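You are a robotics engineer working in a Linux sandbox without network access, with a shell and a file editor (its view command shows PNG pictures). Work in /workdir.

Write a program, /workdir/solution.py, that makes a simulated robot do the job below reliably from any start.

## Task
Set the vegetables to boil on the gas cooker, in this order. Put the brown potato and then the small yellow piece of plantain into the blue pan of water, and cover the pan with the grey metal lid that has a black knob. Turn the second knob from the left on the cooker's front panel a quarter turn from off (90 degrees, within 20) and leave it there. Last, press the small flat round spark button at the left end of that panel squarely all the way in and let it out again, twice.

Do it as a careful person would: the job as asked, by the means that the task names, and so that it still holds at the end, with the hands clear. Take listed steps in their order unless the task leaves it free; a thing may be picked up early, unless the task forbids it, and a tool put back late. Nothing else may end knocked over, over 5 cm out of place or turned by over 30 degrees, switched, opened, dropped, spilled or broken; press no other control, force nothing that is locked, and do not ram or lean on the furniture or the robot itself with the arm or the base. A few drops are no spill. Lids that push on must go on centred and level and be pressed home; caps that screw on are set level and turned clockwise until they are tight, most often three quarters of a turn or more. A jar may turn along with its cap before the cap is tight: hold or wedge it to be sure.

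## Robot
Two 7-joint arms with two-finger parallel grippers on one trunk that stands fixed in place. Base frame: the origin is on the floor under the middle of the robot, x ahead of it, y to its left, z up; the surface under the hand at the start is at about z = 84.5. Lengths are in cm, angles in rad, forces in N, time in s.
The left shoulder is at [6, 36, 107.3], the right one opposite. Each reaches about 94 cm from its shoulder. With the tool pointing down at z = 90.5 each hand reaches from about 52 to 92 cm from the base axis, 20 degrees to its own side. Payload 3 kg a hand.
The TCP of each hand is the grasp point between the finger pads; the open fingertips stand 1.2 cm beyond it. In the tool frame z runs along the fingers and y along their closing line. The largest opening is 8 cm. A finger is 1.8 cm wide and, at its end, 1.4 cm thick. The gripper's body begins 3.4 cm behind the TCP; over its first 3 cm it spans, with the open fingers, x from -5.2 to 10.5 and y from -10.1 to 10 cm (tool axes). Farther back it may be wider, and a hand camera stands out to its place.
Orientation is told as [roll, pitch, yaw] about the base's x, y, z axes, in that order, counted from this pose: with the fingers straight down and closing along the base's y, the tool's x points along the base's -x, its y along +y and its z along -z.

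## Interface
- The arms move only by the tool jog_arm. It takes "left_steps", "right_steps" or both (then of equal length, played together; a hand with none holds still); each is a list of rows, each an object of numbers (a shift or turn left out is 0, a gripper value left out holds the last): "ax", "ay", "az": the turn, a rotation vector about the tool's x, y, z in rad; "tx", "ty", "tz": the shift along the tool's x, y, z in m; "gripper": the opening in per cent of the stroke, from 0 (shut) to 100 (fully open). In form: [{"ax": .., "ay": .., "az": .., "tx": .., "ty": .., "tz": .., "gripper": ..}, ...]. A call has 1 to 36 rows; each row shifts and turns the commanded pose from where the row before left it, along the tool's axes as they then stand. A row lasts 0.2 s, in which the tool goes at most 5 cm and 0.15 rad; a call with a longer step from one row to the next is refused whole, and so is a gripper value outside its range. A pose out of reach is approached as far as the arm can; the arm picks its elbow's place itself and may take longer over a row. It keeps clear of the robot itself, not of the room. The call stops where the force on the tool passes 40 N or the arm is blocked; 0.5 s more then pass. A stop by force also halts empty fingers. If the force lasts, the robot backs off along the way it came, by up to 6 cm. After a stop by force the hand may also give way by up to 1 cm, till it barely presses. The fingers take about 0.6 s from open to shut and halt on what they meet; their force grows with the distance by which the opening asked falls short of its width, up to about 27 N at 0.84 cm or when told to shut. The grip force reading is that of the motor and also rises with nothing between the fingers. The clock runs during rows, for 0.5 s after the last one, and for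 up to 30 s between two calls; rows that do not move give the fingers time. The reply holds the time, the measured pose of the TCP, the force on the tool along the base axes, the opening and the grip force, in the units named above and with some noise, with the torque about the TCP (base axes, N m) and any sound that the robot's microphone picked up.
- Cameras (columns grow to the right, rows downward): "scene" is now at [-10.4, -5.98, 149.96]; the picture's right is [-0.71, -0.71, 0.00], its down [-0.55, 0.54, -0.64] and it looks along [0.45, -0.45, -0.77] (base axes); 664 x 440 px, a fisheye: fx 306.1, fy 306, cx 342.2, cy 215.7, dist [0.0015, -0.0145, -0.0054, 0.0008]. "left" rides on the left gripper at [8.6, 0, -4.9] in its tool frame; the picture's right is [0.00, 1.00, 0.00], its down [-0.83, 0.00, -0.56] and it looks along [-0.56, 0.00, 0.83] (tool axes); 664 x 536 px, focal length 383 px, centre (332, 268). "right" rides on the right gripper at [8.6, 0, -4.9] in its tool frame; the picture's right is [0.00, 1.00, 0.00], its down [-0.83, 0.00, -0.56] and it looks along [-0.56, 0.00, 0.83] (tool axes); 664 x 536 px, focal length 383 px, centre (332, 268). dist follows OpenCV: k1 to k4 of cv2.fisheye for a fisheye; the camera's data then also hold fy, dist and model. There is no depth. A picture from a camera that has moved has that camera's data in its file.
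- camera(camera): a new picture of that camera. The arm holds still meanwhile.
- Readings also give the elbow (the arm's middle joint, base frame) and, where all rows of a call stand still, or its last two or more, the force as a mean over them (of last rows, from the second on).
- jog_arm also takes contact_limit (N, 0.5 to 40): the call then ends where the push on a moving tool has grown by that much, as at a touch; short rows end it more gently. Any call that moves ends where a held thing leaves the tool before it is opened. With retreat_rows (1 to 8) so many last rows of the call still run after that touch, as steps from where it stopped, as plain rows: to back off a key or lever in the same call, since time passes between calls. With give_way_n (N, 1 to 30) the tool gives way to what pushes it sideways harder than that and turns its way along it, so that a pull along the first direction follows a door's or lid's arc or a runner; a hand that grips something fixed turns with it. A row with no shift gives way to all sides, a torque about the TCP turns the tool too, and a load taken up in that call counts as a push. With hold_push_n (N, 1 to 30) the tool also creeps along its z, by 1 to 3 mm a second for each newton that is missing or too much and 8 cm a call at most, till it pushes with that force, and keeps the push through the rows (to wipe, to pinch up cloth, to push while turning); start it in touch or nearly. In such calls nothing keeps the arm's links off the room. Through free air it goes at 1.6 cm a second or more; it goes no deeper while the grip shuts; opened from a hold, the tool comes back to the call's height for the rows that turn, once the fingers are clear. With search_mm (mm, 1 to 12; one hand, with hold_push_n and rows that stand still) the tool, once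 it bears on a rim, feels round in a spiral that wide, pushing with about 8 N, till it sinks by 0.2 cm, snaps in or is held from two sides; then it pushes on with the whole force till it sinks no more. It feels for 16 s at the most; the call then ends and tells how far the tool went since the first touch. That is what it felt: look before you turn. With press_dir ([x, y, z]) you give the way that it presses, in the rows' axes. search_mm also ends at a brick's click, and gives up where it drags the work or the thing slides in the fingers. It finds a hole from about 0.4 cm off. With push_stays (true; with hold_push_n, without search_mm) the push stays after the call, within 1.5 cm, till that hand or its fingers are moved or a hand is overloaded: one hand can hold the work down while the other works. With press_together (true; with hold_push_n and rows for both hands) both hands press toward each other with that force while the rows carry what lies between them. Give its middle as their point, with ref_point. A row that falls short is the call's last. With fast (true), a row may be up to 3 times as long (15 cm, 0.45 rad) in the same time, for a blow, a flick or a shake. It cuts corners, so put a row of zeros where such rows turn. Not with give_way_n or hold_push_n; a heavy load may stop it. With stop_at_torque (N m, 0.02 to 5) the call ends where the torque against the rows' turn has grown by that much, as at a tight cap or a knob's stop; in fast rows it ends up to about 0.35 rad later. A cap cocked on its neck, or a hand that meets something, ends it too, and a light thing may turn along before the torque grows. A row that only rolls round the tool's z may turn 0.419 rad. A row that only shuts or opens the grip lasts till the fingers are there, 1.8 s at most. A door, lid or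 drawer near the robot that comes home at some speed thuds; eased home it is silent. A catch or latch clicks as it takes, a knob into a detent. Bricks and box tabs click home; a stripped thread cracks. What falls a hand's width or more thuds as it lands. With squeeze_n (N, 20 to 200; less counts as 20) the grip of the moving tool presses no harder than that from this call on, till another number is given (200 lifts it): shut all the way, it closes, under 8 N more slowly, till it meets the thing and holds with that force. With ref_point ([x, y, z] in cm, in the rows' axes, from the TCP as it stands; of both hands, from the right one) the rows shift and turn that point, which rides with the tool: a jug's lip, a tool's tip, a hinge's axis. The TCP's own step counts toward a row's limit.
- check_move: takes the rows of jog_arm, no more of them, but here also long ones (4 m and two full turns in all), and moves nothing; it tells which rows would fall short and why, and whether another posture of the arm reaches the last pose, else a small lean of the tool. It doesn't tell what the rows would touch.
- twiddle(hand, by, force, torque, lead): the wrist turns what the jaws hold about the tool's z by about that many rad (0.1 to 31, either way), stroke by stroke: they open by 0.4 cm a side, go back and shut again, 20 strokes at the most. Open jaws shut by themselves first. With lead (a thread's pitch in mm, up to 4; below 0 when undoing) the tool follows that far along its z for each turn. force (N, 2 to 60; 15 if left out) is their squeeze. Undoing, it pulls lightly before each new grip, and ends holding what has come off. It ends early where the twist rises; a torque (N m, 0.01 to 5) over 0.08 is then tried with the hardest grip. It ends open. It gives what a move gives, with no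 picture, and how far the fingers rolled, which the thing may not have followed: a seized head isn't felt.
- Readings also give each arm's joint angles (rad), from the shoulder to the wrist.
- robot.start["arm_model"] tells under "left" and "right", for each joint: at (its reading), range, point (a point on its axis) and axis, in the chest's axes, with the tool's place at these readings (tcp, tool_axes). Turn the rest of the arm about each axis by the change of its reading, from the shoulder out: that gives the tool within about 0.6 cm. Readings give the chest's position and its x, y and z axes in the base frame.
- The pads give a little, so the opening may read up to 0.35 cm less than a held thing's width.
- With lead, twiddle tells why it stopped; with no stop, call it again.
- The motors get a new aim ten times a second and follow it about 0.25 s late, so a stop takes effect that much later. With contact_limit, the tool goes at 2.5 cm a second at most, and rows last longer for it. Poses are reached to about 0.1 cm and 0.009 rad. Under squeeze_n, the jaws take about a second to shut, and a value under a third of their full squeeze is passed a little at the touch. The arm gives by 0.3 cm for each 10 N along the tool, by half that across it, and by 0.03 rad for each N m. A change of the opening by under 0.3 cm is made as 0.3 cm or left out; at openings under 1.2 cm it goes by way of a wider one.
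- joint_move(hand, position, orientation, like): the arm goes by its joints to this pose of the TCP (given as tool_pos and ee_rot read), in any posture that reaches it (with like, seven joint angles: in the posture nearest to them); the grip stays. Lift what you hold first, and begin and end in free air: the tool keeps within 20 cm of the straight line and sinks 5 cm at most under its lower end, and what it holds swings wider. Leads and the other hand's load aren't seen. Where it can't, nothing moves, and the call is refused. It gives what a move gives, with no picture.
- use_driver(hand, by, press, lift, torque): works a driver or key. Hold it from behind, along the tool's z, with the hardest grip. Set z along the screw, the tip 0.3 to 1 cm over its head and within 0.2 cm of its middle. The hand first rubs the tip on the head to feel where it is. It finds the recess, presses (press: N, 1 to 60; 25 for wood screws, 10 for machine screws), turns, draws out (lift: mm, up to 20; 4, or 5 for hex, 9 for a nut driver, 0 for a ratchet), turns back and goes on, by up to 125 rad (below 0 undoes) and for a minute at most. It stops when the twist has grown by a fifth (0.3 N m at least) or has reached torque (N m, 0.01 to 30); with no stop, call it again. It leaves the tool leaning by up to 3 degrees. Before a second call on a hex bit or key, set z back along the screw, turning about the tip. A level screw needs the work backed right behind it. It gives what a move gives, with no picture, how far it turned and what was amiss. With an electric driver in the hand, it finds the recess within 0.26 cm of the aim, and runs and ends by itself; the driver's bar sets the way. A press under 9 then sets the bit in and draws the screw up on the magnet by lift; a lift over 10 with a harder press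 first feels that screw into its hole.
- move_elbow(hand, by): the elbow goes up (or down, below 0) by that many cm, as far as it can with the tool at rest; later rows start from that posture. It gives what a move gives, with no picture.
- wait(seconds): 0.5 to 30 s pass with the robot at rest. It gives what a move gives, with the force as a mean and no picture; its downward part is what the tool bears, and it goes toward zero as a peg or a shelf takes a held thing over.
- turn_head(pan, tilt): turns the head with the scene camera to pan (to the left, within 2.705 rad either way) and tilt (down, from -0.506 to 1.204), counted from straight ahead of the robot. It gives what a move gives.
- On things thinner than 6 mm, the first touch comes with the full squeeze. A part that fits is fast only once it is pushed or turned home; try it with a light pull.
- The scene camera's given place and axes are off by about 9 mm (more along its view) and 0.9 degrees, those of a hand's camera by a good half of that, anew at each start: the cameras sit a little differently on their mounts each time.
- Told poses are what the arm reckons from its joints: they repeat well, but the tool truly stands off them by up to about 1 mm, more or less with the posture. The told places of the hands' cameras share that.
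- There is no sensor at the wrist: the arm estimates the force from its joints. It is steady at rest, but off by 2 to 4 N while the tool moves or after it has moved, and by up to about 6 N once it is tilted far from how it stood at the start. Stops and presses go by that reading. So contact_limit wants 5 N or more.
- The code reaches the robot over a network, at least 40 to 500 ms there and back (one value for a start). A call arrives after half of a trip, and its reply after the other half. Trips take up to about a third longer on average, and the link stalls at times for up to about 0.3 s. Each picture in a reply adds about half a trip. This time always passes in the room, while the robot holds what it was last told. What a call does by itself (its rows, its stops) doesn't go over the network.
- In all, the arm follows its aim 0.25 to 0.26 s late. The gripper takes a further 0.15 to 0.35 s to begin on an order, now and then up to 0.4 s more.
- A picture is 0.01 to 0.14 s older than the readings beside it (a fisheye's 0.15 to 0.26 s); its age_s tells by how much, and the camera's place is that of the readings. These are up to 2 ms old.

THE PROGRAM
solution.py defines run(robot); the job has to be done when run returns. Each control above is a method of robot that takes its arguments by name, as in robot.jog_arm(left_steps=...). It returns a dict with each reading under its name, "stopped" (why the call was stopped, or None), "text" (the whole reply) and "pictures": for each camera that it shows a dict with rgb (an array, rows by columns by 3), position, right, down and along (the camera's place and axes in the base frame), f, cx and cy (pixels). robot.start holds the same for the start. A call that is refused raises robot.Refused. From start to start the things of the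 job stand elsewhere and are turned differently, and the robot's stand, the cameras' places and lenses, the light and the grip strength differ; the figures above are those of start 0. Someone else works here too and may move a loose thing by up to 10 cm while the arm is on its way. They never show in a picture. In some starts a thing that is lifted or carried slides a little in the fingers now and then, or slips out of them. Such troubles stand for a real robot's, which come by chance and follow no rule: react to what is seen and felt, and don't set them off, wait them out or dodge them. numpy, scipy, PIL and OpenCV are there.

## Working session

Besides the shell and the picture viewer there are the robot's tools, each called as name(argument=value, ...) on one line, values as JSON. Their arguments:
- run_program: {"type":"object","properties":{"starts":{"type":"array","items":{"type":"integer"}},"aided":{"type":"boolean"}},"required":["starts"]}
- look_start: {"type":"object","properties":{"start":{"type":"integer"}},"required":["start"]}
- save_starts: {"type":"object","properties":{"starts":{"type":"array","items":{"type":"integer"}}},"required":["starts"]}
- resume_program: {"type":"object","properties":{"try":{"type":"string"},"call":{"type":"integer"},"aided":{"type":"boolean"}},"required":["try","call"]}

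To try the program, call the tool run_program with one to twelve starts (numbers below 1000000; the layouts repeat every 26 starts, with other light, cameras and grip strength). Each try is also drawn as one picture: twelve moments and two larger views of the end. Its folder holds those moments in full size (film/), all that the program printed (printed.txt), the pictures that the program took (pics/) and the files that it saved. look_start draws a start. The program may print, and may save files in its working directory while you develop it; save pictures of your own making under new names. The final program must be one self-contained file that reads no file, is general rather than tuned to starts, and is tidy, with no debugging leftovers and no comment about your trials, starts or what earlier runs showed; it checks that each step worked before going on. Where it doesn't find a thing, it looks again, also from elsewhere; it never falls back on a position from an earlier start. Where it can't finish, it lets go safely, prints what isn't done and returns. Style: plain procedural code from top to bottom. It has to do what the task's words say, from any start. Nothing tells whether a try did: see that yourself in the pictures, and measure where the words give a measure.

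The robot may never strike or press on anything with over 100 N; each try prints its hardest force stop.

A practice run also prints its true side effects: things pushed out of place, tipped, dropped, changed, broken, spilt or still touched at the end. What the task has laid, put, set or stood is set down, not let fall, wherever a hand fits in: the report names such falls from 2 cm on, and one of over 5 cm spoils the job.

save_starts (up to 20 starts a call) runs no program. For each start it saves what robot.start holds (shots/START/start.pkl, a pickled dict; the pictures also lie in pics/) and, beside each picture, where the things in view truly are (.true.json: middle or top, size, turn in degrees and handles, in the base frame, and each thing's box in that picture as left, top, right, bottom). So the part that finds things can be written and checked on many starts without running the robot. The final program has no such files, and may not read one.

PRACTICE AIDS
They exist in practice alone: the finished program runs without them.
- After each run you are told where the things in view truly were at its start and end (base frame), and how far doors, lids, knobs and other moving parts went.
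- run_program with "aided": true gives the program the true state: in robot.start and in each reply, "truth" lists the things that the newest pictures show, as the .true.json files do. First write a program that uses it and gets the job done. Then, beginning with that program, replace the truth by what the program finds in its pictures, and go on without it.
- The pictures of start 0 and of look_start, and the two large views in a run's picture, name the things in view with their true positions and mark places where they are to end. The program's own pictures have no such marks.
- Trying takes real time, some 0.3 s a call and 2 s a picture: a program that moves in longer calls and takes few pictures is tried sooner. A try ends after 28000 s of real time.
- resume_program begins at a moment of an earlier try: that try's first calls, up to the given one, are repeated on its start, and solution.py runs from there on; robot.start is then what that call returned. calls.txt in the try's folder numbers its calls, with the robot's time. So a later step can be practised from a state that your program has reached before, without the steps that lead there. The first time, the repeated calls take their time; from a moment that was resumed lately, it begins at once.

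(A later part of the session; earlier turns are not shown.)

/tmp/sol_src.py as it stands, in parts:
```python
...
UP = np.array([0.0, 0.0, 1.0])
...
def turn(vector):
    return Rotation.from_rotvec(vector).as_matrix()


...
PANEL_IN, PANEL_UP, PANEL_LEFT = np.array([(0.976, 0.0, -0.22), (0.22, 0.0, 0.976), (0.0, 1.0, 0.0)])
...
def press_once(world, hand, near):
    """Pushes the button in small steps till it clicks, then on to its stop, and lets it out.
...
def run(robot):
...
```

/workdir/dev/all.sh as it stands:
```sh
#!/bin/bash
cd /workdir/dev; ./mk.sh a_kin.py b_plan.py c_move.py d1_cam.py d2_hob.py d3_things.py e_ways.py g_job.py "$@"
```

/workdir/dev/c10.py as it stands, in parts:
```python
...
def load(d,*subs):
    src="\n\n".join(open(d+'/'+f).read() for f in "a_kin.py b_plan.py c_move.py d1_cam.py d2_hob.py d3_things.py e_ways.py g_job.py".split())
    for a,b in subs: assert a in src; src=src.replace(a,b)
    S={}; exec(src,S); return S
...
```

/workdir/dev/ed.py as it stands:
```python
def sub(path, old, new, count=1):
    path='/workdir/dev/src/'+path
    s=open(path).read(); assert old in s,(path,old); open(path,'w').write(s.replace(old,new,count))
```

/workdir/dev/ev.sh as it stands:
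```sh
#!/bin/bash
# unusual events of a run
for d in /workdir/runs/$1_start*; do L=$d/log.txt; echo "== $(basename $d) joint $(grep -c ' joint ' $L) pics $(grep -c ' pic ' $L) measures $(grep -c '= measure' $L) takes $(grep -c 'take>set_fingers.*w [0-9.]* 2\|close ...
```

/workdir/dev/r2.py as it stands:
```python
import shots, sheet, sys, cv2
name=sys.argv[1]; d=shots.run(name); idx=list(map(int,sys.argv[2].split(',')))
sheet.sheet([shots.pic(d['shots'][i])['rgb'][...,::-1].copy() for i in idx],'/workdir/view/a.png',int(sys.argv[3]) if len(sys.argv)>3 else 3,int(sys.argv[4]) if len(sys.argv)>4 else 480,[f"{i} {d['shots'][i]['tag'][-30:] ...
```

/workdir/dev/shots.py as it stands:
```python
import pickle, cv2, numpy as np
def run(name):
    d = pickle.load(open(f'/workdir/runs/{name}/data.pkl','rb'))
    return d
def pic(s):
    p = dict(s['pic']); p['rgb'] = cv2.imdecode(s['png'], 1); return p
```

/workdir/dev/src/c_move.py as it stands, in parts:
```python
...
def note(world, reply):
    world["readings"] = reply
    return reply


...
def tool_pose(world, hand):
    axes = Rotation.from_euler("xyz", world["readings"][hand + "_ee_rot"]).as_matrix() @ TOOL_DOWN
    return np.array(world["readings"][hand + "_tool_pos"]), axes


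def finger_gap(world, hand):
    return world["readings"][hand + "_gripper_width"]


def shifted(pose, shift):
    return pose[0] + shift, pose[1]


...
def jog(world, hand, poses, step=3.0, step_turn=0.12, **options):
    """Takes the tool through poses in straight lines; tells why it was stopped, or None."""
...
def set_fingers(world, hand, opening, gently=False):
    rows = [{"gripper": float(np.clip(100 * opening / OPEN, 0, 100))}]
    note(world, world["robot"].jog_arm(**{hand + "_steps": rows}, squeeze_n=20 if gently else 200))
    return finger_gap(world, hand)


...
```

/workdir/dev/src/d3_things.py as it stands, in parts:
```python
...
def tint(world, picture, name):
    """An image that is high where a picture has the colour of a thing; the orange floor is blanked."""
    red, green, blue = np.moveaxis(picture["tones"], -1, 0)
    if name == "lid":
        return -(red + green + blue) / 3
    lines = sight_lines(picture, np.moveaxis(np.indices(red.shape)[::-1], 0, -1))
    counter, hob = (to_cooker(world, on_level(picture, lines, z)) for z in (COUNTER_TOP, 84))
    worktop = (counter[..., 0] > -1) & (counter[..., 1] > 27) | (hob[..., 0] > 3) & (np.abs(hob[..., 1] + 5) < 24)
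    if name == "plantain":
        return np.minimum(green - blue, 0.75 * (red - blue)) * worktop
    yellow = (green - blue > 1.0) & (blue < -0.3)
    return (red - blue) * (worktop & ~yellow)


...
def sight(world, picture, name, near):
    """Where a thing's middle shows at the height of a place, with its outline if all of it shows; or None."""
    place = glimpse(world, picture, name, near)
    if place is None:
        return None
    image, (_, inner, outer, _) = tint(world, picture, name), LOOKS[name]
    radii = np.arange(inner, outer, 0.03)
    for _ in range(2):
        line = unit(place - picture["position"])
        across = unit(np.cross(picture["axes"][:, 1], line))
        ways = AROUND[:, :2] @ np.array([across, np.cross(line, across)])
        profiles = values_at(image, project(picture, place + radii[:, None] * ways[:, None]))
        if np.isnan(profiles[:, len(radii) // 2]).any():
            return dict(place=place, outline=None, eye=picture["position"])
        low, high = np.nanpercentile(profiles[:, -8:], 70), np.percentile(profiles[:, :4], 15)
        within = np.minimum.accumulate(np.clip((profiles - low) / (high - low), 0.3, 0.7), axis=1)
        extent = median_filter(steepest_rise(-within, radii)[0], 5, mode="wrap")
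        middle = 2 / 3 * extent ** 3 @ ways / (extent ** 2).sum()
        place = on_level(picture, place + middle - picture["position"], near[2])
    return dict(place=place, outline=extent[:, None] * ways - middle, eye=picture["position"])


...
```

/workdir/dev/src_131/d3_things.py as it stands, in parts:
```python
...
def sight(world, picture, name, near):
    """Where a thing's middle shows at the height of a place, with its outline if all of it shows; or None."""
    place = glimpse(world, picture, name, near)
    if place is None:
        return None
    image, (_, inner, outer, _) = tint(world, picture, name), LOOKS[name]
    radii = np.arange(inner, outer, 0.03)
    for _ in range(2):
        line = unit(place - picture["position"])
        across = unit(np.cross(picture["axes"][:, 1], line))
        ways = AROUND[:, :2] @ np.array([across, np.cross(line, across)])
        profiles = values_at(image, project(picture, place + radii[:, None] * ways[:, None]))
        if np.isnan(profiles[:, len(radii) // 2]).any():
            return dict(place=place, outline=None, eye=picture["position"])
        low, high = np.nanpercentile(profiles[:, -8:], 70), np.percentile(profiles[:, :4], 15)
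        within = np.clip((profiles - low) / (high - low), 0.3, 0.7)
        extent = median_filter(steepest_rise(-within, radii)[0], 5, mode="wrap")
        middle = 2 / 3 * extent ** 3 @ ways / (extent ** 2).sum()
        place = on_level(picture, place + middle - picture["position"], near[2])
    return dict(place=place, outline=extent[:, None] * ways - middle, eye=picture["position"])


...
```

```bash
cd /workdir/dev; python - <<'P'
from ed import sub
sub('d3_things.py', """        within = np.minimum.accumulate(np.clip((profiles - low) / (high - low), 0.3, 0.7), axis=1)
""", """        within = np.clip((profiles - low) / (high - low), 0.3, 0.7)
""")
sub('d3_things.py', """    yellow = (green - blue > 1.0) & (blue < -0.3)
    return (red - blue) * (worktop & ~yellow)
""", """    near_yellow = gaussian_filter(np.float32((green - blue > 1.0) & (blue < -0.3)), 4) > 0.15
    return (red - blue) * (worktop & ~near_yellow)
""")
P
./all.sh z_debug.py; awk 'length>120{print FILENAME": "FNR}' src/[a-eg]*.py; cat c10.py
```

```text
import sys, glob, os, pickle, json, numpy as np, shots
from multiprocessing import Pool
np.set_printoptions(precision=2,suppress=True,linewidth=200)
def load(d,*subs):
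    src="\n\n".join(open(d+'/'+f).read() for f in "a_kin.py b_plan.py c_move.py d1_cam.py d2_hob.py d3_things.py e_ways.py g_job.py".split())
    for a,b in subs: assert a in src; src=src.replace(a,b)
    S={}; exec(src,S); return S
dil=("~yellow)","(gaussian_filter(np.float32(yellow), 4) < 0.15))")
acc=("steepest_rise(-within, radii)","steepest_rise(-np.minimum.accumulate(within, 1), radii)")
V={'old':load('src_131'),'new':load('src'),'dil':load('src',dil),'acc':load('src',acc)}
TN={'potato':'potato','plantain':'fried plantain piece','lid':'pot lid'}
def truth(n):
    th={}
    for c in ('scene','left','right'):
        for t in json.load(open(f'/workdir/shots/{n}/pics/000_{c}.true.json'))['things']: th[t['name']]=t
    return th
def one(d):
    name=os.path.basename(d)
    try: D=shots.run(name)
    except Exception: return []
    if not isinstance(D,dict) or 'shots' not in D or name=='134_start344': return []
    out=[]; sh=D['shots']; T=truth(int(name.split('start')[1])%26)
    for i,s in enumerate(sh):
        if s['tag'].endswith('take>still_there>snap') and i>3 and 'inspect' in sh[i-1]['tag'] and 'mounts' in s['state']:
            th=s['state']['things']
            for n in TN:
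                if 'closing' not in th.get(n,{}) or (n=='lid')!=('lid' in s['tag']) or TN[n] not in T: continue
                place=th[n]['place']; t=T[TN[n]]; true=np.array(t.get('middle') or t.get('centre'))
                if n=='lid': true[2]=91.7
                if np.linalg.norm(true-place)>1.0: continue
                row=dict(run=name,name=n)
                P=[V['new']['develop'](shots.pic(t),np.median(t['state']['mounts'][t['hand']],axis=0),8.0) for t in sh[i-3:i]]
                for k,S in V.items():
                    if n!='potato' and k in('old','dil'): continue
                    seen=[S['sight'](sh[i-1]['state'],p,n,place) for p in P]
                    m=S['measure'](n,seen) if all(x and x['outline'] is not None for x in seen) else None
                    row[k]=m['place']-true if m else np.full(3,9.0)
                out.append(row)
    return out
if __name__=='__main__':
    with Pool(2) as P: R=sum(P.map(one,[os.path.dirname(x) for x in sorted(glob.glob('/workdir/runs/*/data.pkl'))]),[])
    for n in TN:
        for k in V:
            E=np.array([r[k] for r in R if r['name']==n and k in r])
            if len(E): print(n,k,len(E),'level',np.percentile(np.hypot(E[:,0],E[:,1]),[50,90,98,100]),'z',np.percentile(E[:,2],[0,2,50,98,100]))
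```

run_program(starts=[406,409,410])

```text
start 406: the program ran to its end; ended at 314 s after 197 calls; force stops 0; side effects: none; picture: runs/139_start406/film.png
truly, at the start (base frame, cm): potato middle [95.9, 27.9, 91.2], turned -65.0 degrees; milk pan middle [82.0, -14.4, 91.9], turned -90.0 degrees; fried plantain piece middle [74.7, 24.4, 89.9], turned 6.0 degrees; pot lid middle [89.5, -31.0, 89.9], turned -90.0 degrees; front left ring knob middle [63.5, -13.7, 79.8], turned to 0.0 degrees (shut 0.0, open 150.0); spark button middle [64.3, 1.6, 79.6], slid to -0.0 (shut 0.0, open 0.3); back right ring knob middle [63.5, -29.7, 79.8], turned to 0.0 degrees (shut 0.0, open 150.0); front right ring knob middle [63.5, -21.7, 79.8], turned to 0.0 degrees (shut 0.0, open 150.0); burner cap middle [82.0, -31.0, 86.3], turned -90.0 degrees; oven knob middle [63.5, -38.2, 79.8], turned to 0.0 degrees (shut 0.0, open 190.0)
truly, at the end (base frame, cm): potato middle [78.5, -6.3, 90.4], turned -83.0 degrees; milk pan middle [81.8, -14.1, 91.9], turned -90.0 degrees; pot lid middle [81.8, -7.0, 98.4], turned -90.0 degrees; front left ring knob middle [63.5, -13.7, 79.8], turned to 89.4 degrees (shut 0.0, open 150.0); spark button middle [64.3, 1.6, 79.6], slid to -0.0 (shut 0.0, open 0.3)
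truly, parts that move: front left ring knob turns from 0 (shut) to 150 (open) degrees: 0 at the start, 0 to 89.4 on the way, 89.4 at the end; spark button slides from 0 (shut) to 3 (open) mm: -0 at the start, -0 to 3 on the way, -0 at the end; back right ring knob turns from 0 (shut) to 150 (open) degrees: 0 at the start, 0 to 0 on the way, 0 at the end; front right ring knob turns from 0 (shut) to 150 (open) degrees: 0 at the start, 0 to 0 on the way, 0 at the end; oven knob turns from 0 (shut) to 190 (open) degrees: 0 at the start, 0 to 0 on the way, 0 at the end; back left ring knob turns from 0 (shut) to 150 (open) degrees: 0 at the start, 0 to 0 on the way, 0 at the end; hot tap turns from 0 (shut) to 120 (open) degrees: 0 at the start, 0 to 0 on the way, 0 at the end; oven door turns from 0 (shut) to 88 (open) degrees: -0 at the start, -0 to -0 on the way, -0 at the end
All steps are done.

start 409: the program ran to its end; ended at 265 s after 164 calls; force stops 1, the hardest at 40 N; side effects: none; picture: runs/139_start409/film.png
truly, at the start (base frame, cm): potato middle [90.8, -42.3, 91.2], turned -41.0 degrees; milk pan middle [47.8, -61.1, 91.9], turned -135.0 degrees; fried plantain piece middle [67.5, -38.5, 89.9], turned 79.0 degrees; pot lid middle [41.4, -78.1, 89.9], turned -135.0 degrees; front left ring knob middle [35.2, -47.5, 79.8], turned to 0.0 degrees (shut 0.0, open 150.0); spark button middle [46.6, -37.3, 79.6], slid to -0.0 (shut 0.0, open 0.3); front right ring knob middle [29.5, -53.2, 79.8], turned to 0.0 degrees (shut 0.0, open 150.0); back left ring knob middle [40.8, -41.8, 79.8], turned to 0.0 degrees (shut 0.0, open 150.0); burner cap middle [36.1, -72.8, 86.3], turned -135.0 degrees; back right ring knob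 middle [23.9, -58.8, 79.8], turned to 0.0 degrees (shut 0.0, open 150.0); pan support middle [60.9, -64.3, 86.1], turned -135.0 degrees
truly, at the end (base frame, cm): milk pan middle [47.8, -61.1, 91.9], turned -135.0 degrees; pot lid middle [52.8, -56.1, 98.4], turned -135.0 degrees; front left ring knob middle [35.2, -47.5, 79.8], turned to 89.8 degrees (shut 0.0, open 150.0); spark button middle [46.6, -37.3, 79.6], slid to -0.0 (shut 0.0, open 0.3); oven knob middle [17.9, -64.8, 79.8], turned to 0.0 degrees (shut 0.0, open 190.0)
truly, parts that move: front left ring knob turns from 0 (shut) to 150 (open) degrees: 0 at the start, 0 to 89.8 on the way, 89.8 at the end; spark button slides from 0 (shut) to 3 (open) mm: -0 at the start, -0 to 3 on the way, -0 at the end; front right ring knob turns from 0 (shut) to 150 (open) degrees: 0 at the start, 0 to 0 on the way, 0 at the end; back left ring knob turns from 0 (shut) to 150 (open) degrees: 0 at the start, 0 to 0 on the way, 0 at the end; back right ring knob turns from 0 (shut) to 150 (open) degrees: 0 at the start, 0 to 0 on the way, 0 at the end; oven knob turns from 0 (shut) to 190 (open) degrees: 0 at the start, 0 to 0 on the way, 0 at the end; hot tap turns from 0 (shut) to 120 (open) degrees: 0 at the start, 0 to 0 on the way, 0 at the end; oven door turns from 0 (shut) to 88 (open) degrees: -0 at the start, -0 to -0 on the way, -0 at the end
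All steps are done.

start 410: the program ran to its end; ended at 288 s after 180 calls; force stops 0; side effects: none; picture: runs/139_start410/film.png
truly, at the start (base frame, cm): potato middle [61.9, 27.0, 91.2], turned -14.0 degrees; milk pan middle [77.0, -9.4, 91.9], turned -90.0 degrees; fried plantain piece middle [93.0, 30.5, 89.9], turned 40.0 degrees; pot lid middle [84.5, -26.0, 89.9], turned -90.0 degrees; front left ring knob middle [58.5, -8.7, 79.8], turned to 0.0 degrees (shut 0.0, open 150.0); spark button middle [59.3, 6.6, 79.6], slid to -0.0 (shut 0.0, open 0.3); front right ring knob middle [58.5, -16.7, 79.8], turned to 0.0 degrees (shut 0.0, open 150.0); back right ring knob middle [58.5, -24.7, 79.8], turned to 0.0 degrees (shut 0.0, open 150.0)
truly, at the end (base frame, cm): potato middle [75.7, -0.1, 90.5], turned -53.0 degrees; milk pan middle [77.0, -9.4, 91.9], turned -90.0 degrees; fried plantain piece middle [81.1, -2.4, 89.4], turned 37.0 degrees; pot lid middle [77.0, -2.5, 98.4], turned -90.0 degrees; front left ring knob middle [58.5, -8.7, 79.8], turned to 90.1 degrees (shut 0.0, open 150.0)
truly, parts that move: front left ring knob turns from 0 (shut) to 150 (open) degrees: 0 at the start, 0 to 90.1 on the way, 90.1 at the end; spark button slides from 0 (shut) to 3 (open) mm: -0 at the start, -0 to 3 on the way, -0 at the end; front right ring knob turns from 0 (shut) to 150 (open) degrees: 0 at the start, 0 to 0 on the way, 0 at the end; back right ring knob turns from 0 (shut) to 150 (open) degrees: 0 at the start, 0 to 0 on the way, 0 at the end; tall wall cupboard door turns from 0 (shut) to 95 (open) degrees: 69 at the start, 69 to 69 on the way, 69 at the end; glass cupboard right door turns from 0 (shut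) to 120 (open) degrees: 84 at the start, 84 to 84 on the way, 84 at the end; oven knob turns from 0 (shut) to 190 (open) degrees: 0 at the start, 0 to 0 on the way, 0 at the end; back left ring knob turns from 0 (shut) to 150 (open) degrees: 0 at the start, 0 to 0 on the way, 0 at the end
All steps are done.
```

```bash
cd /workdir/dev; ./ev.sh 139 220 8; cd /workdir/runs; for d in 139_*; do echo "$d $(grep 'measure lid' $d/log.txt | head -1 | cut -c20-70) $(grep 'move_lid>take>set_fingers' $d/log.txt | sed -n 2p | cut -d' ' -f4,6-12)"; done; for s in 406 409 410; do for r in 138 139; do echo "== $r $s"; grep "move_lid>" ${r}_start$s/log.txt | grep -v " pic " | cut -c1-150 | tail -n +1 | grep "take>jog\|set_fingers\|carry" | head -9; done; done
```

```text
== 139_start406 joint 57 pics 38 measures 5 takes 4 All steps are done.
11 pic 0 left survey>survey>search>snap
16 pic 1 left survey>survey>search>snap
42 t70 jog_a l draw_nearer>carry>jog [20.0, 34.0, 91.6] w 5.84 25.8 F [0.6, -0.7, 0.9] STOP row 2 (left hand): the force on the tool changed by as much as was asked; the commanded pose now li
== 139_start409 joint 40 pics 32 measures 4 takes 3 All steps are done.
156 t252 jog_a l press_once [-0.5, 15.3, 79.9] w 0.14 0.0 F [-1.6, 1.0, 3.4] STOP row 4 (left hand): the force on the tool passed its limit at 40 N (the readings are from after the 
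== 139_start410 joint 62 pics 31 measures 4 takes 1 All steps are done.
139_start406  {'place': [26.75, -17.2, 91.62], 'closing': None}  r [26.7, -17.3, 92.0] w 3.26 26.2 F
139_start409  {'place': [26.19, -17.18, 91.72], 'closing': None} r [26.2, -17.2, 92.0] w 3.28 22.9 F
139_start410  {'place': [25.94, -17.52, 91.81], 'closing': None} r [25.9, -17.5, 92.2] w 3.26 38.9 F
== 138 406
138 t208 jog_a r move_lid>take>set_fingers [24.8, -17.2, 99.8] w 5.5 0.1 F [-1.2, -0.3, 1.1] 
139 t209 jog_a r move_lid>take>jog [25.5, -17.3, 96.9] w 5.5 0.2 F [-2.1, 0.8, 1.3] 
141 t213 jog_a r move_lid>take>jog [26.7, -17.3, 92.1] w 5.5 0.1 F [-0.3, -0.9, 1.9] 
142 t214 jog_a r move_lid>take>set_fingers [26.7, -17.3, 92.1] w 3.28 25.5 F [-0.2, -1.2, 1.8] 
143 t215 jog_a r move_lid>take>jog [26.7, -17.2, 92.8] w 3.28 25.8 F [-1.3, -2.1, -0.1] 
144 t217 jog_a r move_lid>carry>jog [25.5, -22.1, 95.1] w 0.0 20.1 F [-0.5, 0.3, 0.6] STOP stopped in row 7 (right hand): the held thing left the tool
145 t218 jog_a r move_lid>carry>release>set_fingers [25.5, -22.0, 95.1] w 4.18 0.1 F [-0.8, -1.0, -0.1] 
146 t219 jog_a r move_lid>carry>release>jog [25.5, -22.1, 99.0] w 4.18 0.1 F [-0.1, -1.0, -1.3] 
147 t221 jog_a r move_lid>carry>release>set_fingers [25.5, -22.0, 99.0] w 7.97 0.1 F [-0.4, -0.6, -0.8] 
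== 139 406
133 t207 jog_a r move_lid>take>set_fingers [24.7, -17.0, 99.7] w 5.5 0.0 F [-1.7, -0.3, 0.5] 
134 t208 jog_a r move_lid>take>jog [25.5, -17.2, 96.8] w 5.5 0.0 F [-1.0, -1.8, 1.3] 
136 t212 jog_a r move_lid>take>jog [26.7, -17.3, 92.0] w 5.5 0.1 F [-1.8, 0.5, 0.3] 
137 t213 jog_a r move_lid>take>set_fingers [26.7, -17.3, 92.0] w 3.26 26.2 F [-1.7, 0.3, 0.5] 
138 t214 jog_a r move_lid>take>jog [26.8, -17.1, 92.7] w 3.26 25.9 F [-1.7, -1.5, -3.9] 
139 t221 jog_a r move_lid>carry>jog [19.2, 6.7, 102.5] w 3.26 26.3 F [1.1, -1.7, -1.1] 
140 t225 jog_a r move_lid>carry>jog [19.1, 6.8, 100.4] w 3.26 26.1 F [-1.4, -1.2, 0.0] STOP stopped in row 15 (right hand): the force on the tool chan
141 t226 jog_a r move_lid>release>set_fingers [19.1, 6.7, 100.5] w 4.26 0.0 F [-1.8, -1.6, -0.5] 
143 t228 jog_a r move_lid>release>set_fingers [18.9, 6.8, 103.5] w 7.96 0.1 F [-1.3, -0.5, -0.2] 
== 138 409
90 t137 jog_a r move_lid>take>set_fingers [26.3, -17.2, 100.1] w 5.47 0.0 F [-0.5, 2.2, -0.4] 
91 t138 jog_a r move_lid>take>jog [26.2, -17.2, 97.1] w 5.47 0.1 F [0.8, -1.9, 0.2] 
93 t142 jog_a r move_lid>take>jog [26.3, -17.3, 92.1] w 5.47 0.1 F [0.2, -1.4, 2.1] 
94 t143 jog_a r move_lid>take>set_fingers [26.3, -17.3, 92.1] w 3.28 23.0 F [0.2, -1.4, 2.2] 
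95 t144 jog_a r move_lid>take>jog [26.2, -17.1, 92.9] w 3.28 22.7 F [1.2, -0.8, 0.3] 
96 t146 jog_a r move_lid>carry>jog [24.6, -23.5, 93.9] w 0.0 18.2 F [1.5, 0.7, 0.3] STOP stopped in row 7 (right hand): the held thing left the tool; 
97 t148 jog_a r move_lid>carry>release>set_fingers [24.5, -23.5, 93.9] w 4.21 0.1 F [1.6, 0.6, 0.8] 
98 t149 jog_a r move_lid>carry>release>jog [24.6, -23.5, 99.0] w 4.21 0.1 F [1.0, -0.9, -0.2] 
99 t150 jog_a r move_lid>carry>release>set_fingers [24.6, -23.5, 99.0] w 7.99 0.0 F [1.2, -0.9, 0.3] 
== 139 409
90 t138 jog_a r move_lid>take>set_fingers [26.2, -17.1, 100.0] w 5.47 0.1 F [1.7, -0.8, 0.7] 
91 t139 jog_a r move_lid>take>jog [26.2, -17.2, 97.1] w 5.47 0.0 F [-1.0, 0.7, 1.8] 
93 t143 jog_a r move_lid>take>jog [26.2, -17.2, 92.0] w 5.47 0.1 F [0.8, 0.9, 2.4] 
94 t144 jog_a r move_lid>take>set_fingers [26.2, -17.2, 92.0] w 3.28 22.9 F [0.9, 1.2, 2.8] 
95 t146 jog_a r move_lid>take>jog [26.3, -17.2, 92.8] w 3.28 22.9 F [0.9, -0.8, -0.7] 
96 t153 jog_a r move_lid>carry>jog [18.8, 6.3, 102.6] w 3.28 22.7 F [1.1, -1.0, 0.4] 
97 t157 jog_a r move_lid>carry>jog [18.7, 6.4, 100.5] w 3.28 22.9 F [-0.4, 0.0, 2.2] STOP stopped in row 13 (right hand): the force on the tool change
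98 t158 jog_a r move_lid>release>set_fingers [18.7, 6.4, 100.5] w 4.25 0.1 F [-0.6, 0.2, 1.9] 
100 t160 jog_a r move_lid>release>set_fingers [18.8, 6.5, 103.6] w 7.96 0.1 F [1.2, 0.0, -0.4] 
== 138 410
108 t169 jog_a r move_lid>take>set_fingers [25.9, -17.5, 100.2] w 5.51 0.0 F [0.7, -0.6, -0.6] 
109 t171 jog_a r move_lid>take>jog [26.0, -17.7, 97.1] w 5.51 0.2 F [0.0, -0.8, 1.2] 
111 t174 jog_a r move_lid>take>jog [26.0, -17.6, 92.2] w 5.51 0.0 F [0.2, -1.2, -1.2] 
112 t176 jog_a r move_lid>take>set_fingers [25.9, -17.5, 92.2] w 3.26 39.0 F [0.8, -1.8, -1.2] 
113 t177 jog_a r move_lid>take>jog [25.9, -17.5, 93.0] w 3.26 38.4 F [1.0, -2.6, -2.0] 
114 t179 jog_a r move_lid>carry>jog [24.6, -22.6, 93.5] w 0.0 30.2 F [-0.5, -1.3, 2.1] STOP stopped in row 6 (right hand): the held thing left the too
115 t180 jog_a r move_lid>carry>release>set_fingers [24.6, -22.6, 93.5] w 4.22 0.0 F [0.2, -1.1, -0.3] 
116 t181 jog_a r move_lid>carry>release>jog [24.6, -22.7, 99.0] w 4.22 0.1 F [1.1, -1.1, 0.0] 
117 t182 jog_a r move_lid>carry>release>set_fingers [24.6, -22.7, 99.1] w 7.99 0.1 F [1.0, -1.3, 0.3] 
== 139 410
114 t177 jog_a r move_lid>take>set_fingers [25.9, -17.5, 100.1] w 5.51 0.2 F [2.3, -2.4, 0.3] 
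115 t178 jog_a r move_lid>take>jog [26.0, -17.5, 97.1] w 5.51 0.1 F [0.1, -1.6, 1.7] 
117 t182 jog_a r move_lid>take>jog [26.0, -17.5, 92.1] w 5.51 0.1 F [0.9, -0.7, 1.3] 
118 t183 jog_a r move_lid>take>set_fingers [25.9, -17.5, 92.2] w 3.26 38.9 F [0.9, -0.7, -0.4] 
119 t184 jog_a r move_lid>take>jog [26.0, -17.5, 92.9] w 3.26 39.2 F [1.3, -1.6, -1.7] 
120 t192 jog_a r move_lid>carry>jog [18.4, 6.0, 102.6] w 3.26 38.5 F [0.9, -1.3, 0.8] 
121 t195 jog_a r move_lid>carry>jog [18.4, 6.0, 100.7] w 3.26 39.0 F [0.8, -1.9, 1.3] STOP stopped in row 13 (right hand): the force on the tool chang
122 t196 jog_a r move_lid>release>set_fingers [18.5, 6.1, 100.7] w 4.25 0.1 F [0.6, -1.7, 1.2] 
124 t198 jog_a r move_lid>release>set_fingers [18.4, 6.0, 103.6] w 7.99 0.0 F [0.9, -1.6, 0.7] 
```

```bash
cd /workdir/dev; python - <<'P'
import json
for c in ('scene','left','right'):
    for t in json.load(open(f'/workdir/shots/20/pics/000_{c}.true.json'))['things']:
        if 'lid' in t['name'] and 'pot' in t['name']: print(t)
P
cat > c11.py <<'P'
import glob, os, json, numpy as np, shots
from multiprocessing import Pool
from scipy.spatial.transform import Rotation
np.set_printoptions(precision=2,suppress=True,linewidth=200)
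def truth(n):
    th={}
    for c in ('scene','left','right'):
        for t in json.load(open(f'/workdir/shots/{n}/pics/000_{c}.true.json'))['things']: th[t['name']]=t
    return th
def one(d):
    name=os.path.basename(d)
    try: D=shots.run(name)
    except Exception: return None
    if not isinstance(D,dict) or 'shots' not in D: return None
    S=[s for s in D['shots'] if 'move_lid>take>still_there' in s['tag']]
    if len(S)<2: return None
    s=S[1]; T=truth(int(name.split('start')[1])%26)
    if 'pot lid' not in T: return None
    true=np.array(T['pot lid']['middle']); true[2]=91.7
    h=s['hand']; A=Rotation.from_euler('xyz',s['r'][h+'_ee_rot']).as_matrix()@np.diag([-1.,1,-1])
    p=np.array(s['r'][h+'_tool_pos'])+5*A[:,2]
    L=open(d+'/log.txt').read()
    slip=any('left the tool' in l and 'lid' in l for l in L.split('\n'))
    return name,h,(true-p)@A,np.degrees(np.arccos(-A[2,2])),p[2],s['state']['things']['lid']['place'][2],slip
with Pool(2) as P: R=[r for r in P.map(one,[os.path.dirname(x) for x in sorted(glob.glob('/workdir/runs/*/data.pkl'))]) if r]
for r in sorted(R,key=lambda r:-r[2][2])[:28]: print(r[0],r[1],r[2],'%.0f'%r[3],'%.2f %.2f'%(r[4],r[5]),'SLIP' if r[6] else '')
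print(len(R), np.percentile([r[2][2] for r in R],[0,25,50,75,100]))
print([r for r in R if r[6]])
P
python c11.py
```

```text
{'name': 'pot lid', 'centre': [84.5, -26.0, 89.9], 'size': [16.6, 16.6, 4.6], 'yaw': -90.0, 'tilt': 0, 'foot_top_z': [87.6, 92.2], 'handles': [[84.5, -26.0, 91.6]], 'box': [465, 146, 508, 177]}
{'name': 'pot lid', 'centre': [84.5, -26.0, 89.9], 'size': [16.6, 16.6, 4.6], 'yaw': -90.0, 'tilt': 0, 'foot_top_z': [87.6, 92.2], 'handles': [[84.5, -26.0, 91.6]], 'box': [0, 362, 77, 430]}
{'name': 'pot lid', 'centre': [84.5, -26.0, 89.9], 'size': [16.6, 16.6, 4.6], 'yaw': -90.0, 'tilt': 0, 'foot_top_z': [87.6, 92.2], 'handles': [[84.5, -26.0, 91.6]], 'box': [194, 260, 318, 355]}multiprocessing.pool.RemoteTraceback: 
"""
Traceback (most recent call last):
  File "/workdir/dev/c11.py", line 19, in one
    true=np.array(T['pot lid']['middle']); true[2]=91.7
                  ~~~~~~~~~~~~^^^^^^^^^^
KeyError: 'middle'
"""

The above exception was the direct cause of the following exception:

Traceback (most recent call last):
  File "/workdir/dev/c11.py", line 25, in <module>
    with Pool(2) as P: R=[r for r in P.map(one,[os.path.dirname(x) for x in sorted(glob.glob('/workdir/runs/*/data.pkl'))]) if r]
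                                     ~~~~~^^^^^^^^^^^^^^^^^^^^^^^^^^^^^^^^^^^^^^^^^^^^^^^^^^^^^^^^^^^^^^^^^^^^^^^^^^^^^^^^^
KeyError: 'middle'
```

```bash
cd /workdir/dev; python r2.py 138_start410 24,25,26,27 2 640; ls /workdir/runs/138_start410 /workdir/runs/138_start410/film
```

```text
/workdir/runs/138_start410:
calls.txt
data.pkl
film
film.png
log.txt
pics
printed.txt
solution.py

/workdir/runs/138_start410/film:
00_0s.png
01_21s.png
02_44s.png
03_61s.png
04_79s.png
05_95s.png
06_125s.png
07_150s.png
08_177s.png
09_213s.png
10_264s.png
11_307s.png
```

View /workdir/view/a.png

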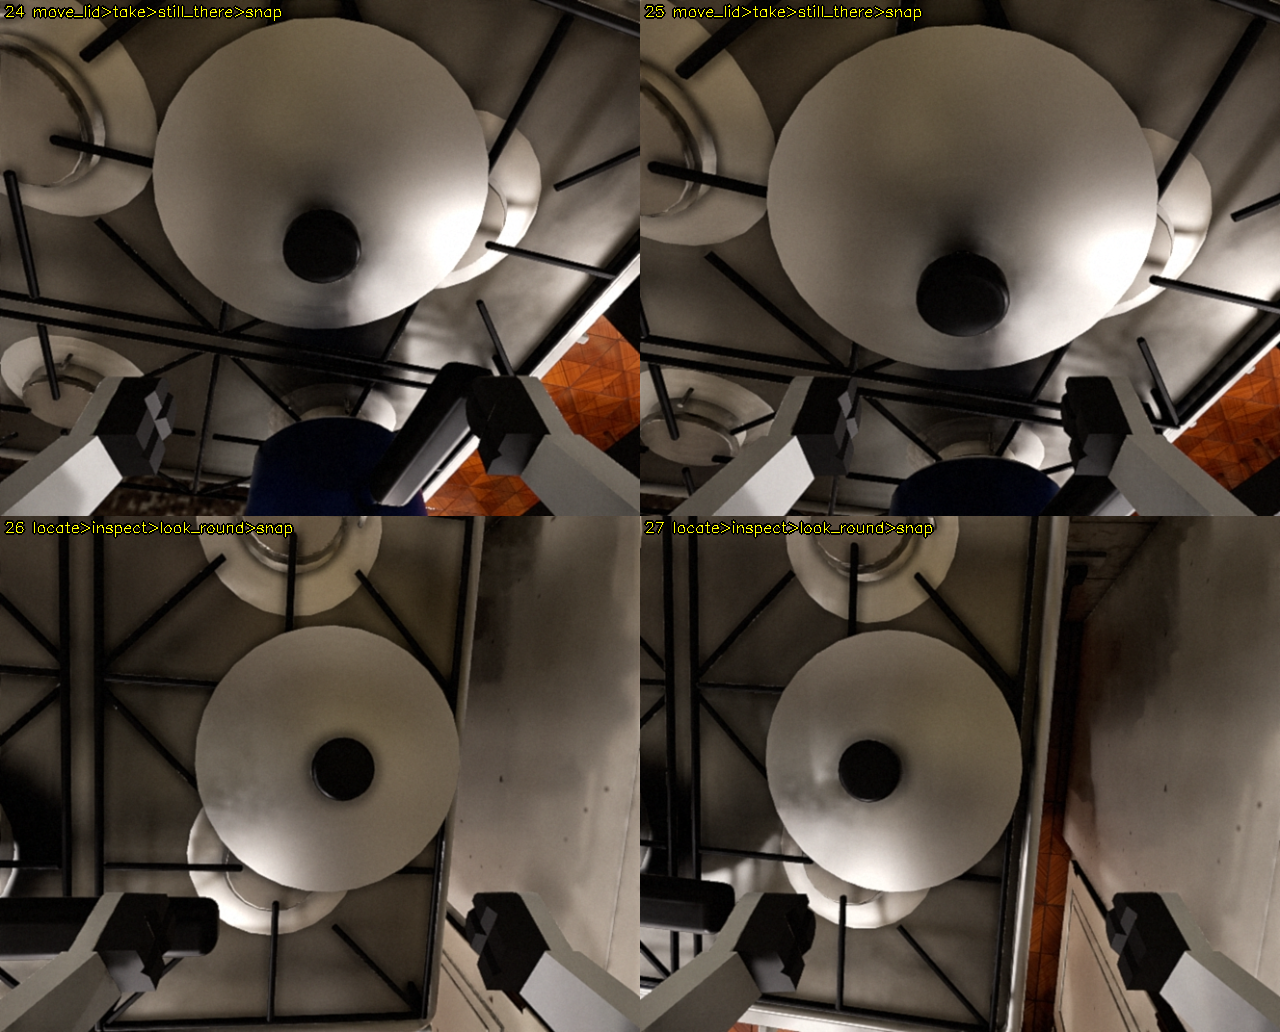

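```bash
cd /workdir/dev; sed -i "s/\['middle'\]); true\[2\]=91.7/['centre']); true[2]=91.6/" c11.py; python c11.py
```

```text
028_start27 right [-0.04  0.08  3.29] 0 94.89 91.61 
138_start407 right [-0.19  0.16  0.64] 0 92.24 91.86 
127_start272 right [-0.01  0.12  0.62] 0 92.22 91.77 
138_start405 right [-0.1   0.02  0.58] 0 92.18 91.86 
127_start267 right [-0.1   0.13  0.56] 0 92.16 91.75 
130_start296 right [-0.1  -0.17  0.55] 0 92.15 91.75 
137_start390 right [ 0.04 -0.01  0.55] 0 92.15 91.81 
130_start298 right [-0.23  0.15  0.54] 0 92.14 91.78 
134_start345 right [-0.1   0.08  0.54] 0 92.14 91.74 
138_start411 right [-0.12  0.14  0.54] 0 92.14 91.80 
131_start305 right [ 0.   -0.05  0.53] 0 92.13 91.83 
138_start403 right [0.38 0.15 0.52] 29 92.24 91.90 
127_start269 right [-0.16  0.01  0.51] 0 92.11 91.80 
138_start404 right [-0.21 -0.11  0.5 ] 8 92.13 91.78 
126_start243 right [-0.07  0.1   0.5 ] 0 92.10 91.71 
029_start12 right [-0.07  0.2   0.5 ] 0 92.10 91.79 
126_start237 right [-0.18 -0.12  0.5 ] 0 92.10 91.75 
139_start410 right [-0.1   0.05  0.5 ] 0 92.10 91.81 
138_start412 right [-0.04  0.1   0.5 ] 0 92.10 91.74 
127_start264 right [-0.03  0.02  0.49] 0 92.09 91.82 
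125_start229 right [-0.11  0.03  0.49] 0 92.09 91.81 
029_start4 right [ 0.08 -0.06  0.49] 0 92.09 91.75 
138_start410 right [-0.17  0.08  0.48] 0 92.08 91.87 SLIP
028_start19 right [-0.12 -0.05  0.48] 0 92.08 91.78 
130_start287 right [-0.15  0.2   0.48] 0 92.08 91.71 
126_start238 right [-0.17  0.07  0.47] 0 92.07 91.76 
134_start348 right [ 0.01 -0.11  0.47] 0 92.07 91.79 
029_start36 right [-0.11  0.05  0.47] 0 92.07 91.74 
103 [0.07 0.35 0.41 0.47 3.29]
[('138_start406', 'right', array([-0.17, -0.03,  0.41]), np.float64(13.982011200816835), np.float64(92.03814183418221), np.float64(91.74929755462348), True), ('138_start409', 'right', array([-0.23, -0.05,  0.46]), np.float64(0.33408856563751005), np.float64(92.06008499957167), np.float64(91.76457774565029), True), ('138_start410', 'right', array([-0.17,  0.08,  0.48]), np.float64(0.20658277555424598), np.float64(92.08003249993479), np.float64(91.86712558985717), True)]
```

```bash
cd /workdir/runs; grep "press_once\|press_button" 139_start409/log.txt | cut -c1-230; echo; grep -H "passed its limit" 12[5-9]_*/log.txt 13*/log.txt | cut -c1-200
```

```text
142 t231 jog_a l press_once>jog [-1.3, 15.3, 80.1] w 0.0 18.4 F [0.2, 0.4, 2.4] 
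143 t233 jog_a l press_once [-1.2, 15.3, 80.0] w 0.0 18.7 F [0.6, -0.4, 2.0] 
144 t234 jog_a l press_once [-1.0, 15.3, 80.0] w 0.0 18.3 F [-0.2, -0.4, 2.3] 
145 t236 jog_a l press_once [-0.8, 15.3, 79.9] w 0.0 18.8 F [0.6, -1.0, 2.4] 
146 t237 jog_a l press_once [-0.7, 15.3, 79.9] w 0.0 18.1 F [-0.6, -0.6, 1.7] 
147 t239 jog_a l press_once [-0.6, 15.3, 79.9] w 0.0 18.1 F [-0.3, 2.6, 3.4] heard: click 
148 t241 jog_a l press_once [-0.5, 15.3, 79.8] w 0.0 17.9 F [-9.9, 12.8, 9.0] 
149 t242 jog_a l press_once>jog [-1.8, 15.3, 80.2] w 0.0 17.9 F [1.1, -1.5, 1.1] 
150 t243 jog_a l press_once>jog [-1.4, 15.3, 80.0] w 0.0 18.3 F [-0.9, -1.2, 2.1] 
151 t245 jog_a l press_once [-1.3, 15.3, 80.0] w 0.0 17.8 F [-0.2, 0.3, 1.7] 
152 t246 jog_a l press_once [-1.0, 15.3, 80.0] w 0.0 17.8 F [0.4, -0.6, 1.8] 
153 t248 jog_a l press_once [-0.8, 15.3, 79.9] w 0.0 18.0 F [-0.4, 0.1, 1.1] 
154 t249 jog_a l press_once [-0.7, 15.3, 79.9] w 0.0 18.0 F [-0.3, 2.2, 1.8] 
155 t251 jog_a l press_once [-0.5, 15.3, 79.9] w 0.0 18.3 F [-2.4, 1.8, 2.3] heard: click 
156 t252 jog_a l press_once [-0.5, 15.3, 79.9] w 0.14 0.0 F [-1.6, 1.0, 3.4] STOP stopped in row 4 (left hand): the force on the tool passed its limit at 40 N (the readings are from after the 
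157 t253 jog_a l press_once>jog [-2.2, 15.3, 80.3] w 0.0 0.0 F [-0.2, -0.4, 2.1] 

126_start234/log.txt:165 t282 jog_a l press_once [-0.6, 15.3, 79.9] w 0.93 1.7 F [-1.9, 2.9, 1.1] STOP stopped in row 2 (left hand): the force on the tool passed its limit at 40 N (the readings are fr
126_start237/log.txt:207 t401 jog_a l press_once [-0.5, 15.4, 79.9] w 0.57 3.3 F [-2.6, 3.6, -2.6] STOP stopped in row 2 (left hand): the force on the tool passed its limit at 40 N (the readings are f
126_start243/log.txt:181 t302 jog_a l press_once [-0.7, 15.4, 80.0] w 0.0 30.7 F [-0.9, 0.4, 0.9] STOP stopped in row 2 (left hand): the force on the tool passed its limit at 40 N (the readings are fr
127_start264/log.txt:6 t16 joint l survey>search>reach>travel [9.0, 81.3, 109.2] w 8.0 0.0 F [-1.1, 1.1, -0.4] STOP stopped (left hand): the force on the tool passed its limit at 40 N (the readings ar
134_start338/log.txt:157 t246 jog_a l set_fingers [-2.0, 0.3, 80.6] w 1.47 0.1 F [-2.4, -1.5, 0.5] STOP stopped in row 1 (left hand): the force on the tool passed its limit at 40 N (the readings are f
137_start357/log.txt:162 t240 jog_a l press_once [-0.4, 15.3, 79.9] w 0.35 3.6 F [-1.6, 2.9, 2.7] heard: click STOP stopped in row 4 (left hand): the force on the tool passed its limit at 40 N (the re
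139_start409/log.txt:156 t252 jog_a l press_once [-0.5, 15.3, 79.9] w 0.14 0.0 F [-1.6, 1.0, 3.4] STOP stopped in row 4 (left hand): the force on the tool passed its limit at 40 N (the readings are fr
```

```bash
cd /workdir/dev; sed -n 138,146p /workdir/runs/139_start409/calls.txt | cut -c1-160; grep "= origin" /workdir/runs/139_start409/log.txt; cat > src/x_exp13.py <<'P'
def run(robot):
    world = {"robot": robot, "readings": robot.start, "axes": turn(np.radians(YAW) * UP)}
    hand = HAND
    near = tool_pose(world, hand)
    inward = world["axes"] @ PANEL_IN
    plain = robot.jog_arm
    log = []
    class Spy:
        def jog_arm(self, **k):
            r = plain(**k); log.append(r); return r
    world["robot"] = Spy()
    for block in range(2):
        for gap in (0.0, 0.3):
            stops, forces, clicks = [], [], 0
            for n in range(20):
                if n == 0 or log[-2]["stopped"] or log[-3]["stopped"]:
                    set_fingers(world, hand, 2.0); set_fingers(world, hand, gap)
                first = len(log)
                clicks += press_once(world, hand, near)
                stops += [(n, r[hand + "_gripper_width"], r["stopped"][:18]) for r in log[first:] if r["stopped"]]
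                forces.append(round(float(-np.array(log[-2][hand + "_contact_force"]) @ inward)))
            print("gap", gap, "width", finger_gap(world, hand), "clicks", clicks, "stops", stops, "end forces", forces, flush=True)
YAW, HAND = -45, "left"
P
./all.sh x_exp13.py
```

```text
138 225.4 s joint_move
139 227.1 s joint_move
140 228.4 s joint_move
141 229.9 s jog_arm
142 231.2 s jog_arm
143 232.7 s jog_arm
144 234.1 s jog_arm
145 235.6 s jog_arm
146 237.1 s jog_arm
   = origin [ 35.13291376 -47.59822901   0.        ] -45.00000000000001
```

resume_program(try="139_start409", call=142)

```text
start 409: the program ran to its end; ended at 1244 s after 677 calls; force stops 16, the hardest at 40 N; side effects: none; picture: runs/140_start409/film.png
truly, at the start (base frame, cm): potato middle [90.8, -42.3, 91.2], turned -41.0 degrees; milk pan middle [47.8, -61.1, 91.9], turned -135.0 degrees; fried plantain piece middle [67.5, -38.5, 89.9], turned 79.0 degrees; pot lid middle [41.4, -78.1, 89.9], turned -135.0 degrees; front left ring knob middle [35.2, -47.5, 79.8], turned to 0.0 degrees (shut 0.0, open 150.0); spark button middle [46.6, -37.3, 79.6], slid to -0.0 (shut 0.0, open 0.3); front right ring knob middle [29.5, -53.2, 79.8], turned to 0.0 degrees (shut 0.0, open 150.0); back left ring knob middle [40.8, -41.8, 79.8], turned to 0.0 degrees (shut 0.0, open 150.0); burner cap middle [36.1, -72.8, 86.3], turned -135.0 degrees; back right ring knob middle [23.9, -58.8, 79.8], turned to 0.0 degrees (shut 0.0, open 150.0); pan support middle [60.9, -64.3, 86.1], turned -135.0 degrees
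truly, at the end (base frame, cm): potato middle [54.2, -57.1, 90.5], turned -102.0 degrees; fried plantain piece middle [51.0, -53.4, 89.4], turned 31.0 degrees; pot lid middle [52.8, -56.1, 98.4], turned -135.0 degrees; front left ring knob middle [35.2, -47.5, 79.8], turned to 89.8 degrees (shut 0.0, open 150.0); spark button middle [46.6, -37.3, 79.6], slid to -0.0 (shut 0.0, open 0.3); back left ring knob middle [40.8, -41.8, 79.8], turned to 0.0 degrees (shut 0.0, open 150.0); oven door middle [32.9, -52.9, 54.1], turned to -0.0 degrees (shut 0.0, open 88.0); pan support middle [60.9, -64.3, 86.1], turned -135.0 degrees; oven knob middle [17.9, -64.8, 79.8], turned to 0.0 degrees (shut 0.0, open 190.0)
truly, parts that move: front left ring knob turns from 0 (shut) to 150 (open) degrees: 0 at the start, 0 to 89.8 on the way, 89.8 at the end; spark button slides from 0 (shut) to 3 (open) mm: -0 at the start, -0 to 3 on the way, -0 at the end; front right ring knob turns from 0 (shut) to 150 (open) degrees: 0 at the start, 0 to 0 on the way, 0 at the end; back left ring knob turns from 0 (shut) to 150 (open) degrees: 0 at the start, 0 to 0 on the way, 0 at the end; back right ring knob turns from 0 (shut) to 150 (open) degrees: 0 at the start, 0 to 0 on the way, 0 at the end; hot tap turns from 0 (shut) to 120 (open) degrees: 0 at the start, 0 to 0 on the way, 0 at the end; oven door turns from 0 (shut) to 88 (open) degrees: -0 at the start, -0 to -0 on the way, -0 at the end; oven knob turns from 0 (shut) to 190 (open) degrees: 0 at the start, 0 to 0 on the way, 0 at the end
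gap 0.0 width 0.0 clicks 20 stops [(1, 0.97, 'stopped in row 4 ('), (9, 0.54, 'stopped in row 4 ('), (17, 0.54, 'stopped in row 3 (')] end forces [14, 1, 15, 17, 18, 16, 14, 15, 17, 3, 16, 16, 17, 14, 14, 14, 17, 2, 17, 14]
gap 0.3 width 0.22 clicks 20 stops [] end forces [16, 17, 15, 15, 15, 17, 16, 16, 17, 17, 15, 18, 15, 15, 15, 14, 18, 16, 15, 15]
gap 0.0 width 0.0 clicks 20 stops [(3, 0.29, 'stopped in row 4 ('), (5, 0.97, 'stopped in row 7 ('), (6, 1.01, 'stopped in row 4 ('), (13, 0.97, 'stopped in row 4 ('), (14, 0.0, 'stopped in row 4 ('), (15, 0.0, 'stopped in row 4 ('), (16, 0.68, 'stopped in row 4 (')] end forces [17, 15, 14, 2, 11, 1, 2, 17, 13, 13, 15, 14, 14, 2, 3, 2, 2, 17, 18, 19]
gap 0.3 width 0.22 clicks 20 stops [(2, 0.22, 'stopped in row 3 ('), (8, 0.22, 'stopped in row 4 ('), (10, 0.18, 'stopped in row 5 ('), (11, 0.22, 'stopped in row 4 ('), (12, 0.18, 'stopped in row 3 ('), (17, 0.22, 'stopped in row 4 (')] end forces [18, 15, 3, 17, 18, 17, 18, 17, 2, 12, 2, 2, 2, 18, 17, 18, 15, 1, 17, 14]
```

```bash
cd /workdir/dev; python - <<'P'
import json
for c in ('scene','left','right'):
    for t in json.load(open(f'/workdir/shots/20/pics/000_{c}.true.json'))['things']:
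        if 'spark' in t['name']: print(t)
P
cat > src/x_exp13.py <<'P'
def run(robot):
    world = {"robot": robot, "readings": robot.start, "axes": turn(np.radians(YAW) * UP)}
    hand = HAND
    near = tool_pose(world, hand)
    inward = world["axes"] @ PANEL_IN
    print("tool axes in the cooker's frame", (world["axes"].T @ near[1]).round(2).tolist(), "lean", np.degrees(np.arccos(near[1][:, 2] @ inward)))
    rng = np.random.default_rng(1)
    def leant(v):
        axes = near[1] @ turn(np.radians(v))
        return near[0] + 1.2 * near[1][:, 2] - 1.2 * axes[:, 2], axes
    V = {"plain": (near, 0.06), "one tip": (shifted(near, 0.6 * near[1][:, 1]), 0.06),
         "pitch 5": (leant([0, 5, 0]), 0.06), "slow": (near, 0.03)}
    res = {k: [] for k in V}; forces = {k: [] for k in V}
    for n in range(24):
        for k, (pose, step) in V.items():
            pose = shifted(pose, pose[1] @ (rng.normal(size=3) * [0.05, 0.05, 0.02]))
            jog(world, hand, [shifted(pose, 0.3 * inward)], step=1.0)
            rows = [dict(zip(("tx", "ty", "tz"), (step / 100 * inward @ pose[1]).tolist()))] * round(1.02 / step)
            r = note(world, robot.jog_arm(**{hand + "_steps": rows + [{}, {}]}))
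            if r["stopped"]:
                res[k].append((n, r["stopped"][11:18], r[hand + "_gripper_width"], round(float((tool_pose(world, hand)[0] - near[0]) @ inward), 2), "click" in r["text"]))
            else:
                forces[k].append((round(float(-np.array(r[hand + "_contact_force"]) @ inward)), round(float((tool_pose(world, hand)[0] - near[0]) @ inward), 2)))
            jog(world, hand, [near], step=1.0)
            if r["stopped"]:
                set_fingers(world, hand, 2.0); set_fingers(world, hand, 0)
    for k in V: print(k, "stops", res[k], "end force, depth", np.percentile(forces[k], [0, 50, 100], axis=0).T.tolist())
YAW, HAND = -45, "left"
P
./all.sh x_exp13.py
```

```text
{'name': 'spark button', 'centre': [59.3, 6.6, 79.6], 'handles': [[58.9, 6.6, 79.7]], 'moves': 'slides', 'axis': [0.98, 0.0, -0.22], 'now': -0.0, 'shut_open': [0.0, 0.3]}
{'name': 'spark button', 'centre': [59.3, 6.6, 79.6], 'handles': [[58.9, 6.6, 79.7]], 'moves': 'slides', 'axis': [0.98, 0.0, -0.22], 'now': -0.0, 'shut_open': [0.0, 0.3], 'box': [204, 223, 221, 237]}
{'name': 'spark button', 'centre': [59.3, 6.6, 79.6], 'handles': [[58.9, 6.6, 79.7]], 'moves': 'slides', 'axis': [0.98, 0.0, -0.22], 'now': -0.0, 'shut_open': [0.0, 0.3], 'box': [513, 92, 535, 104]}
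```

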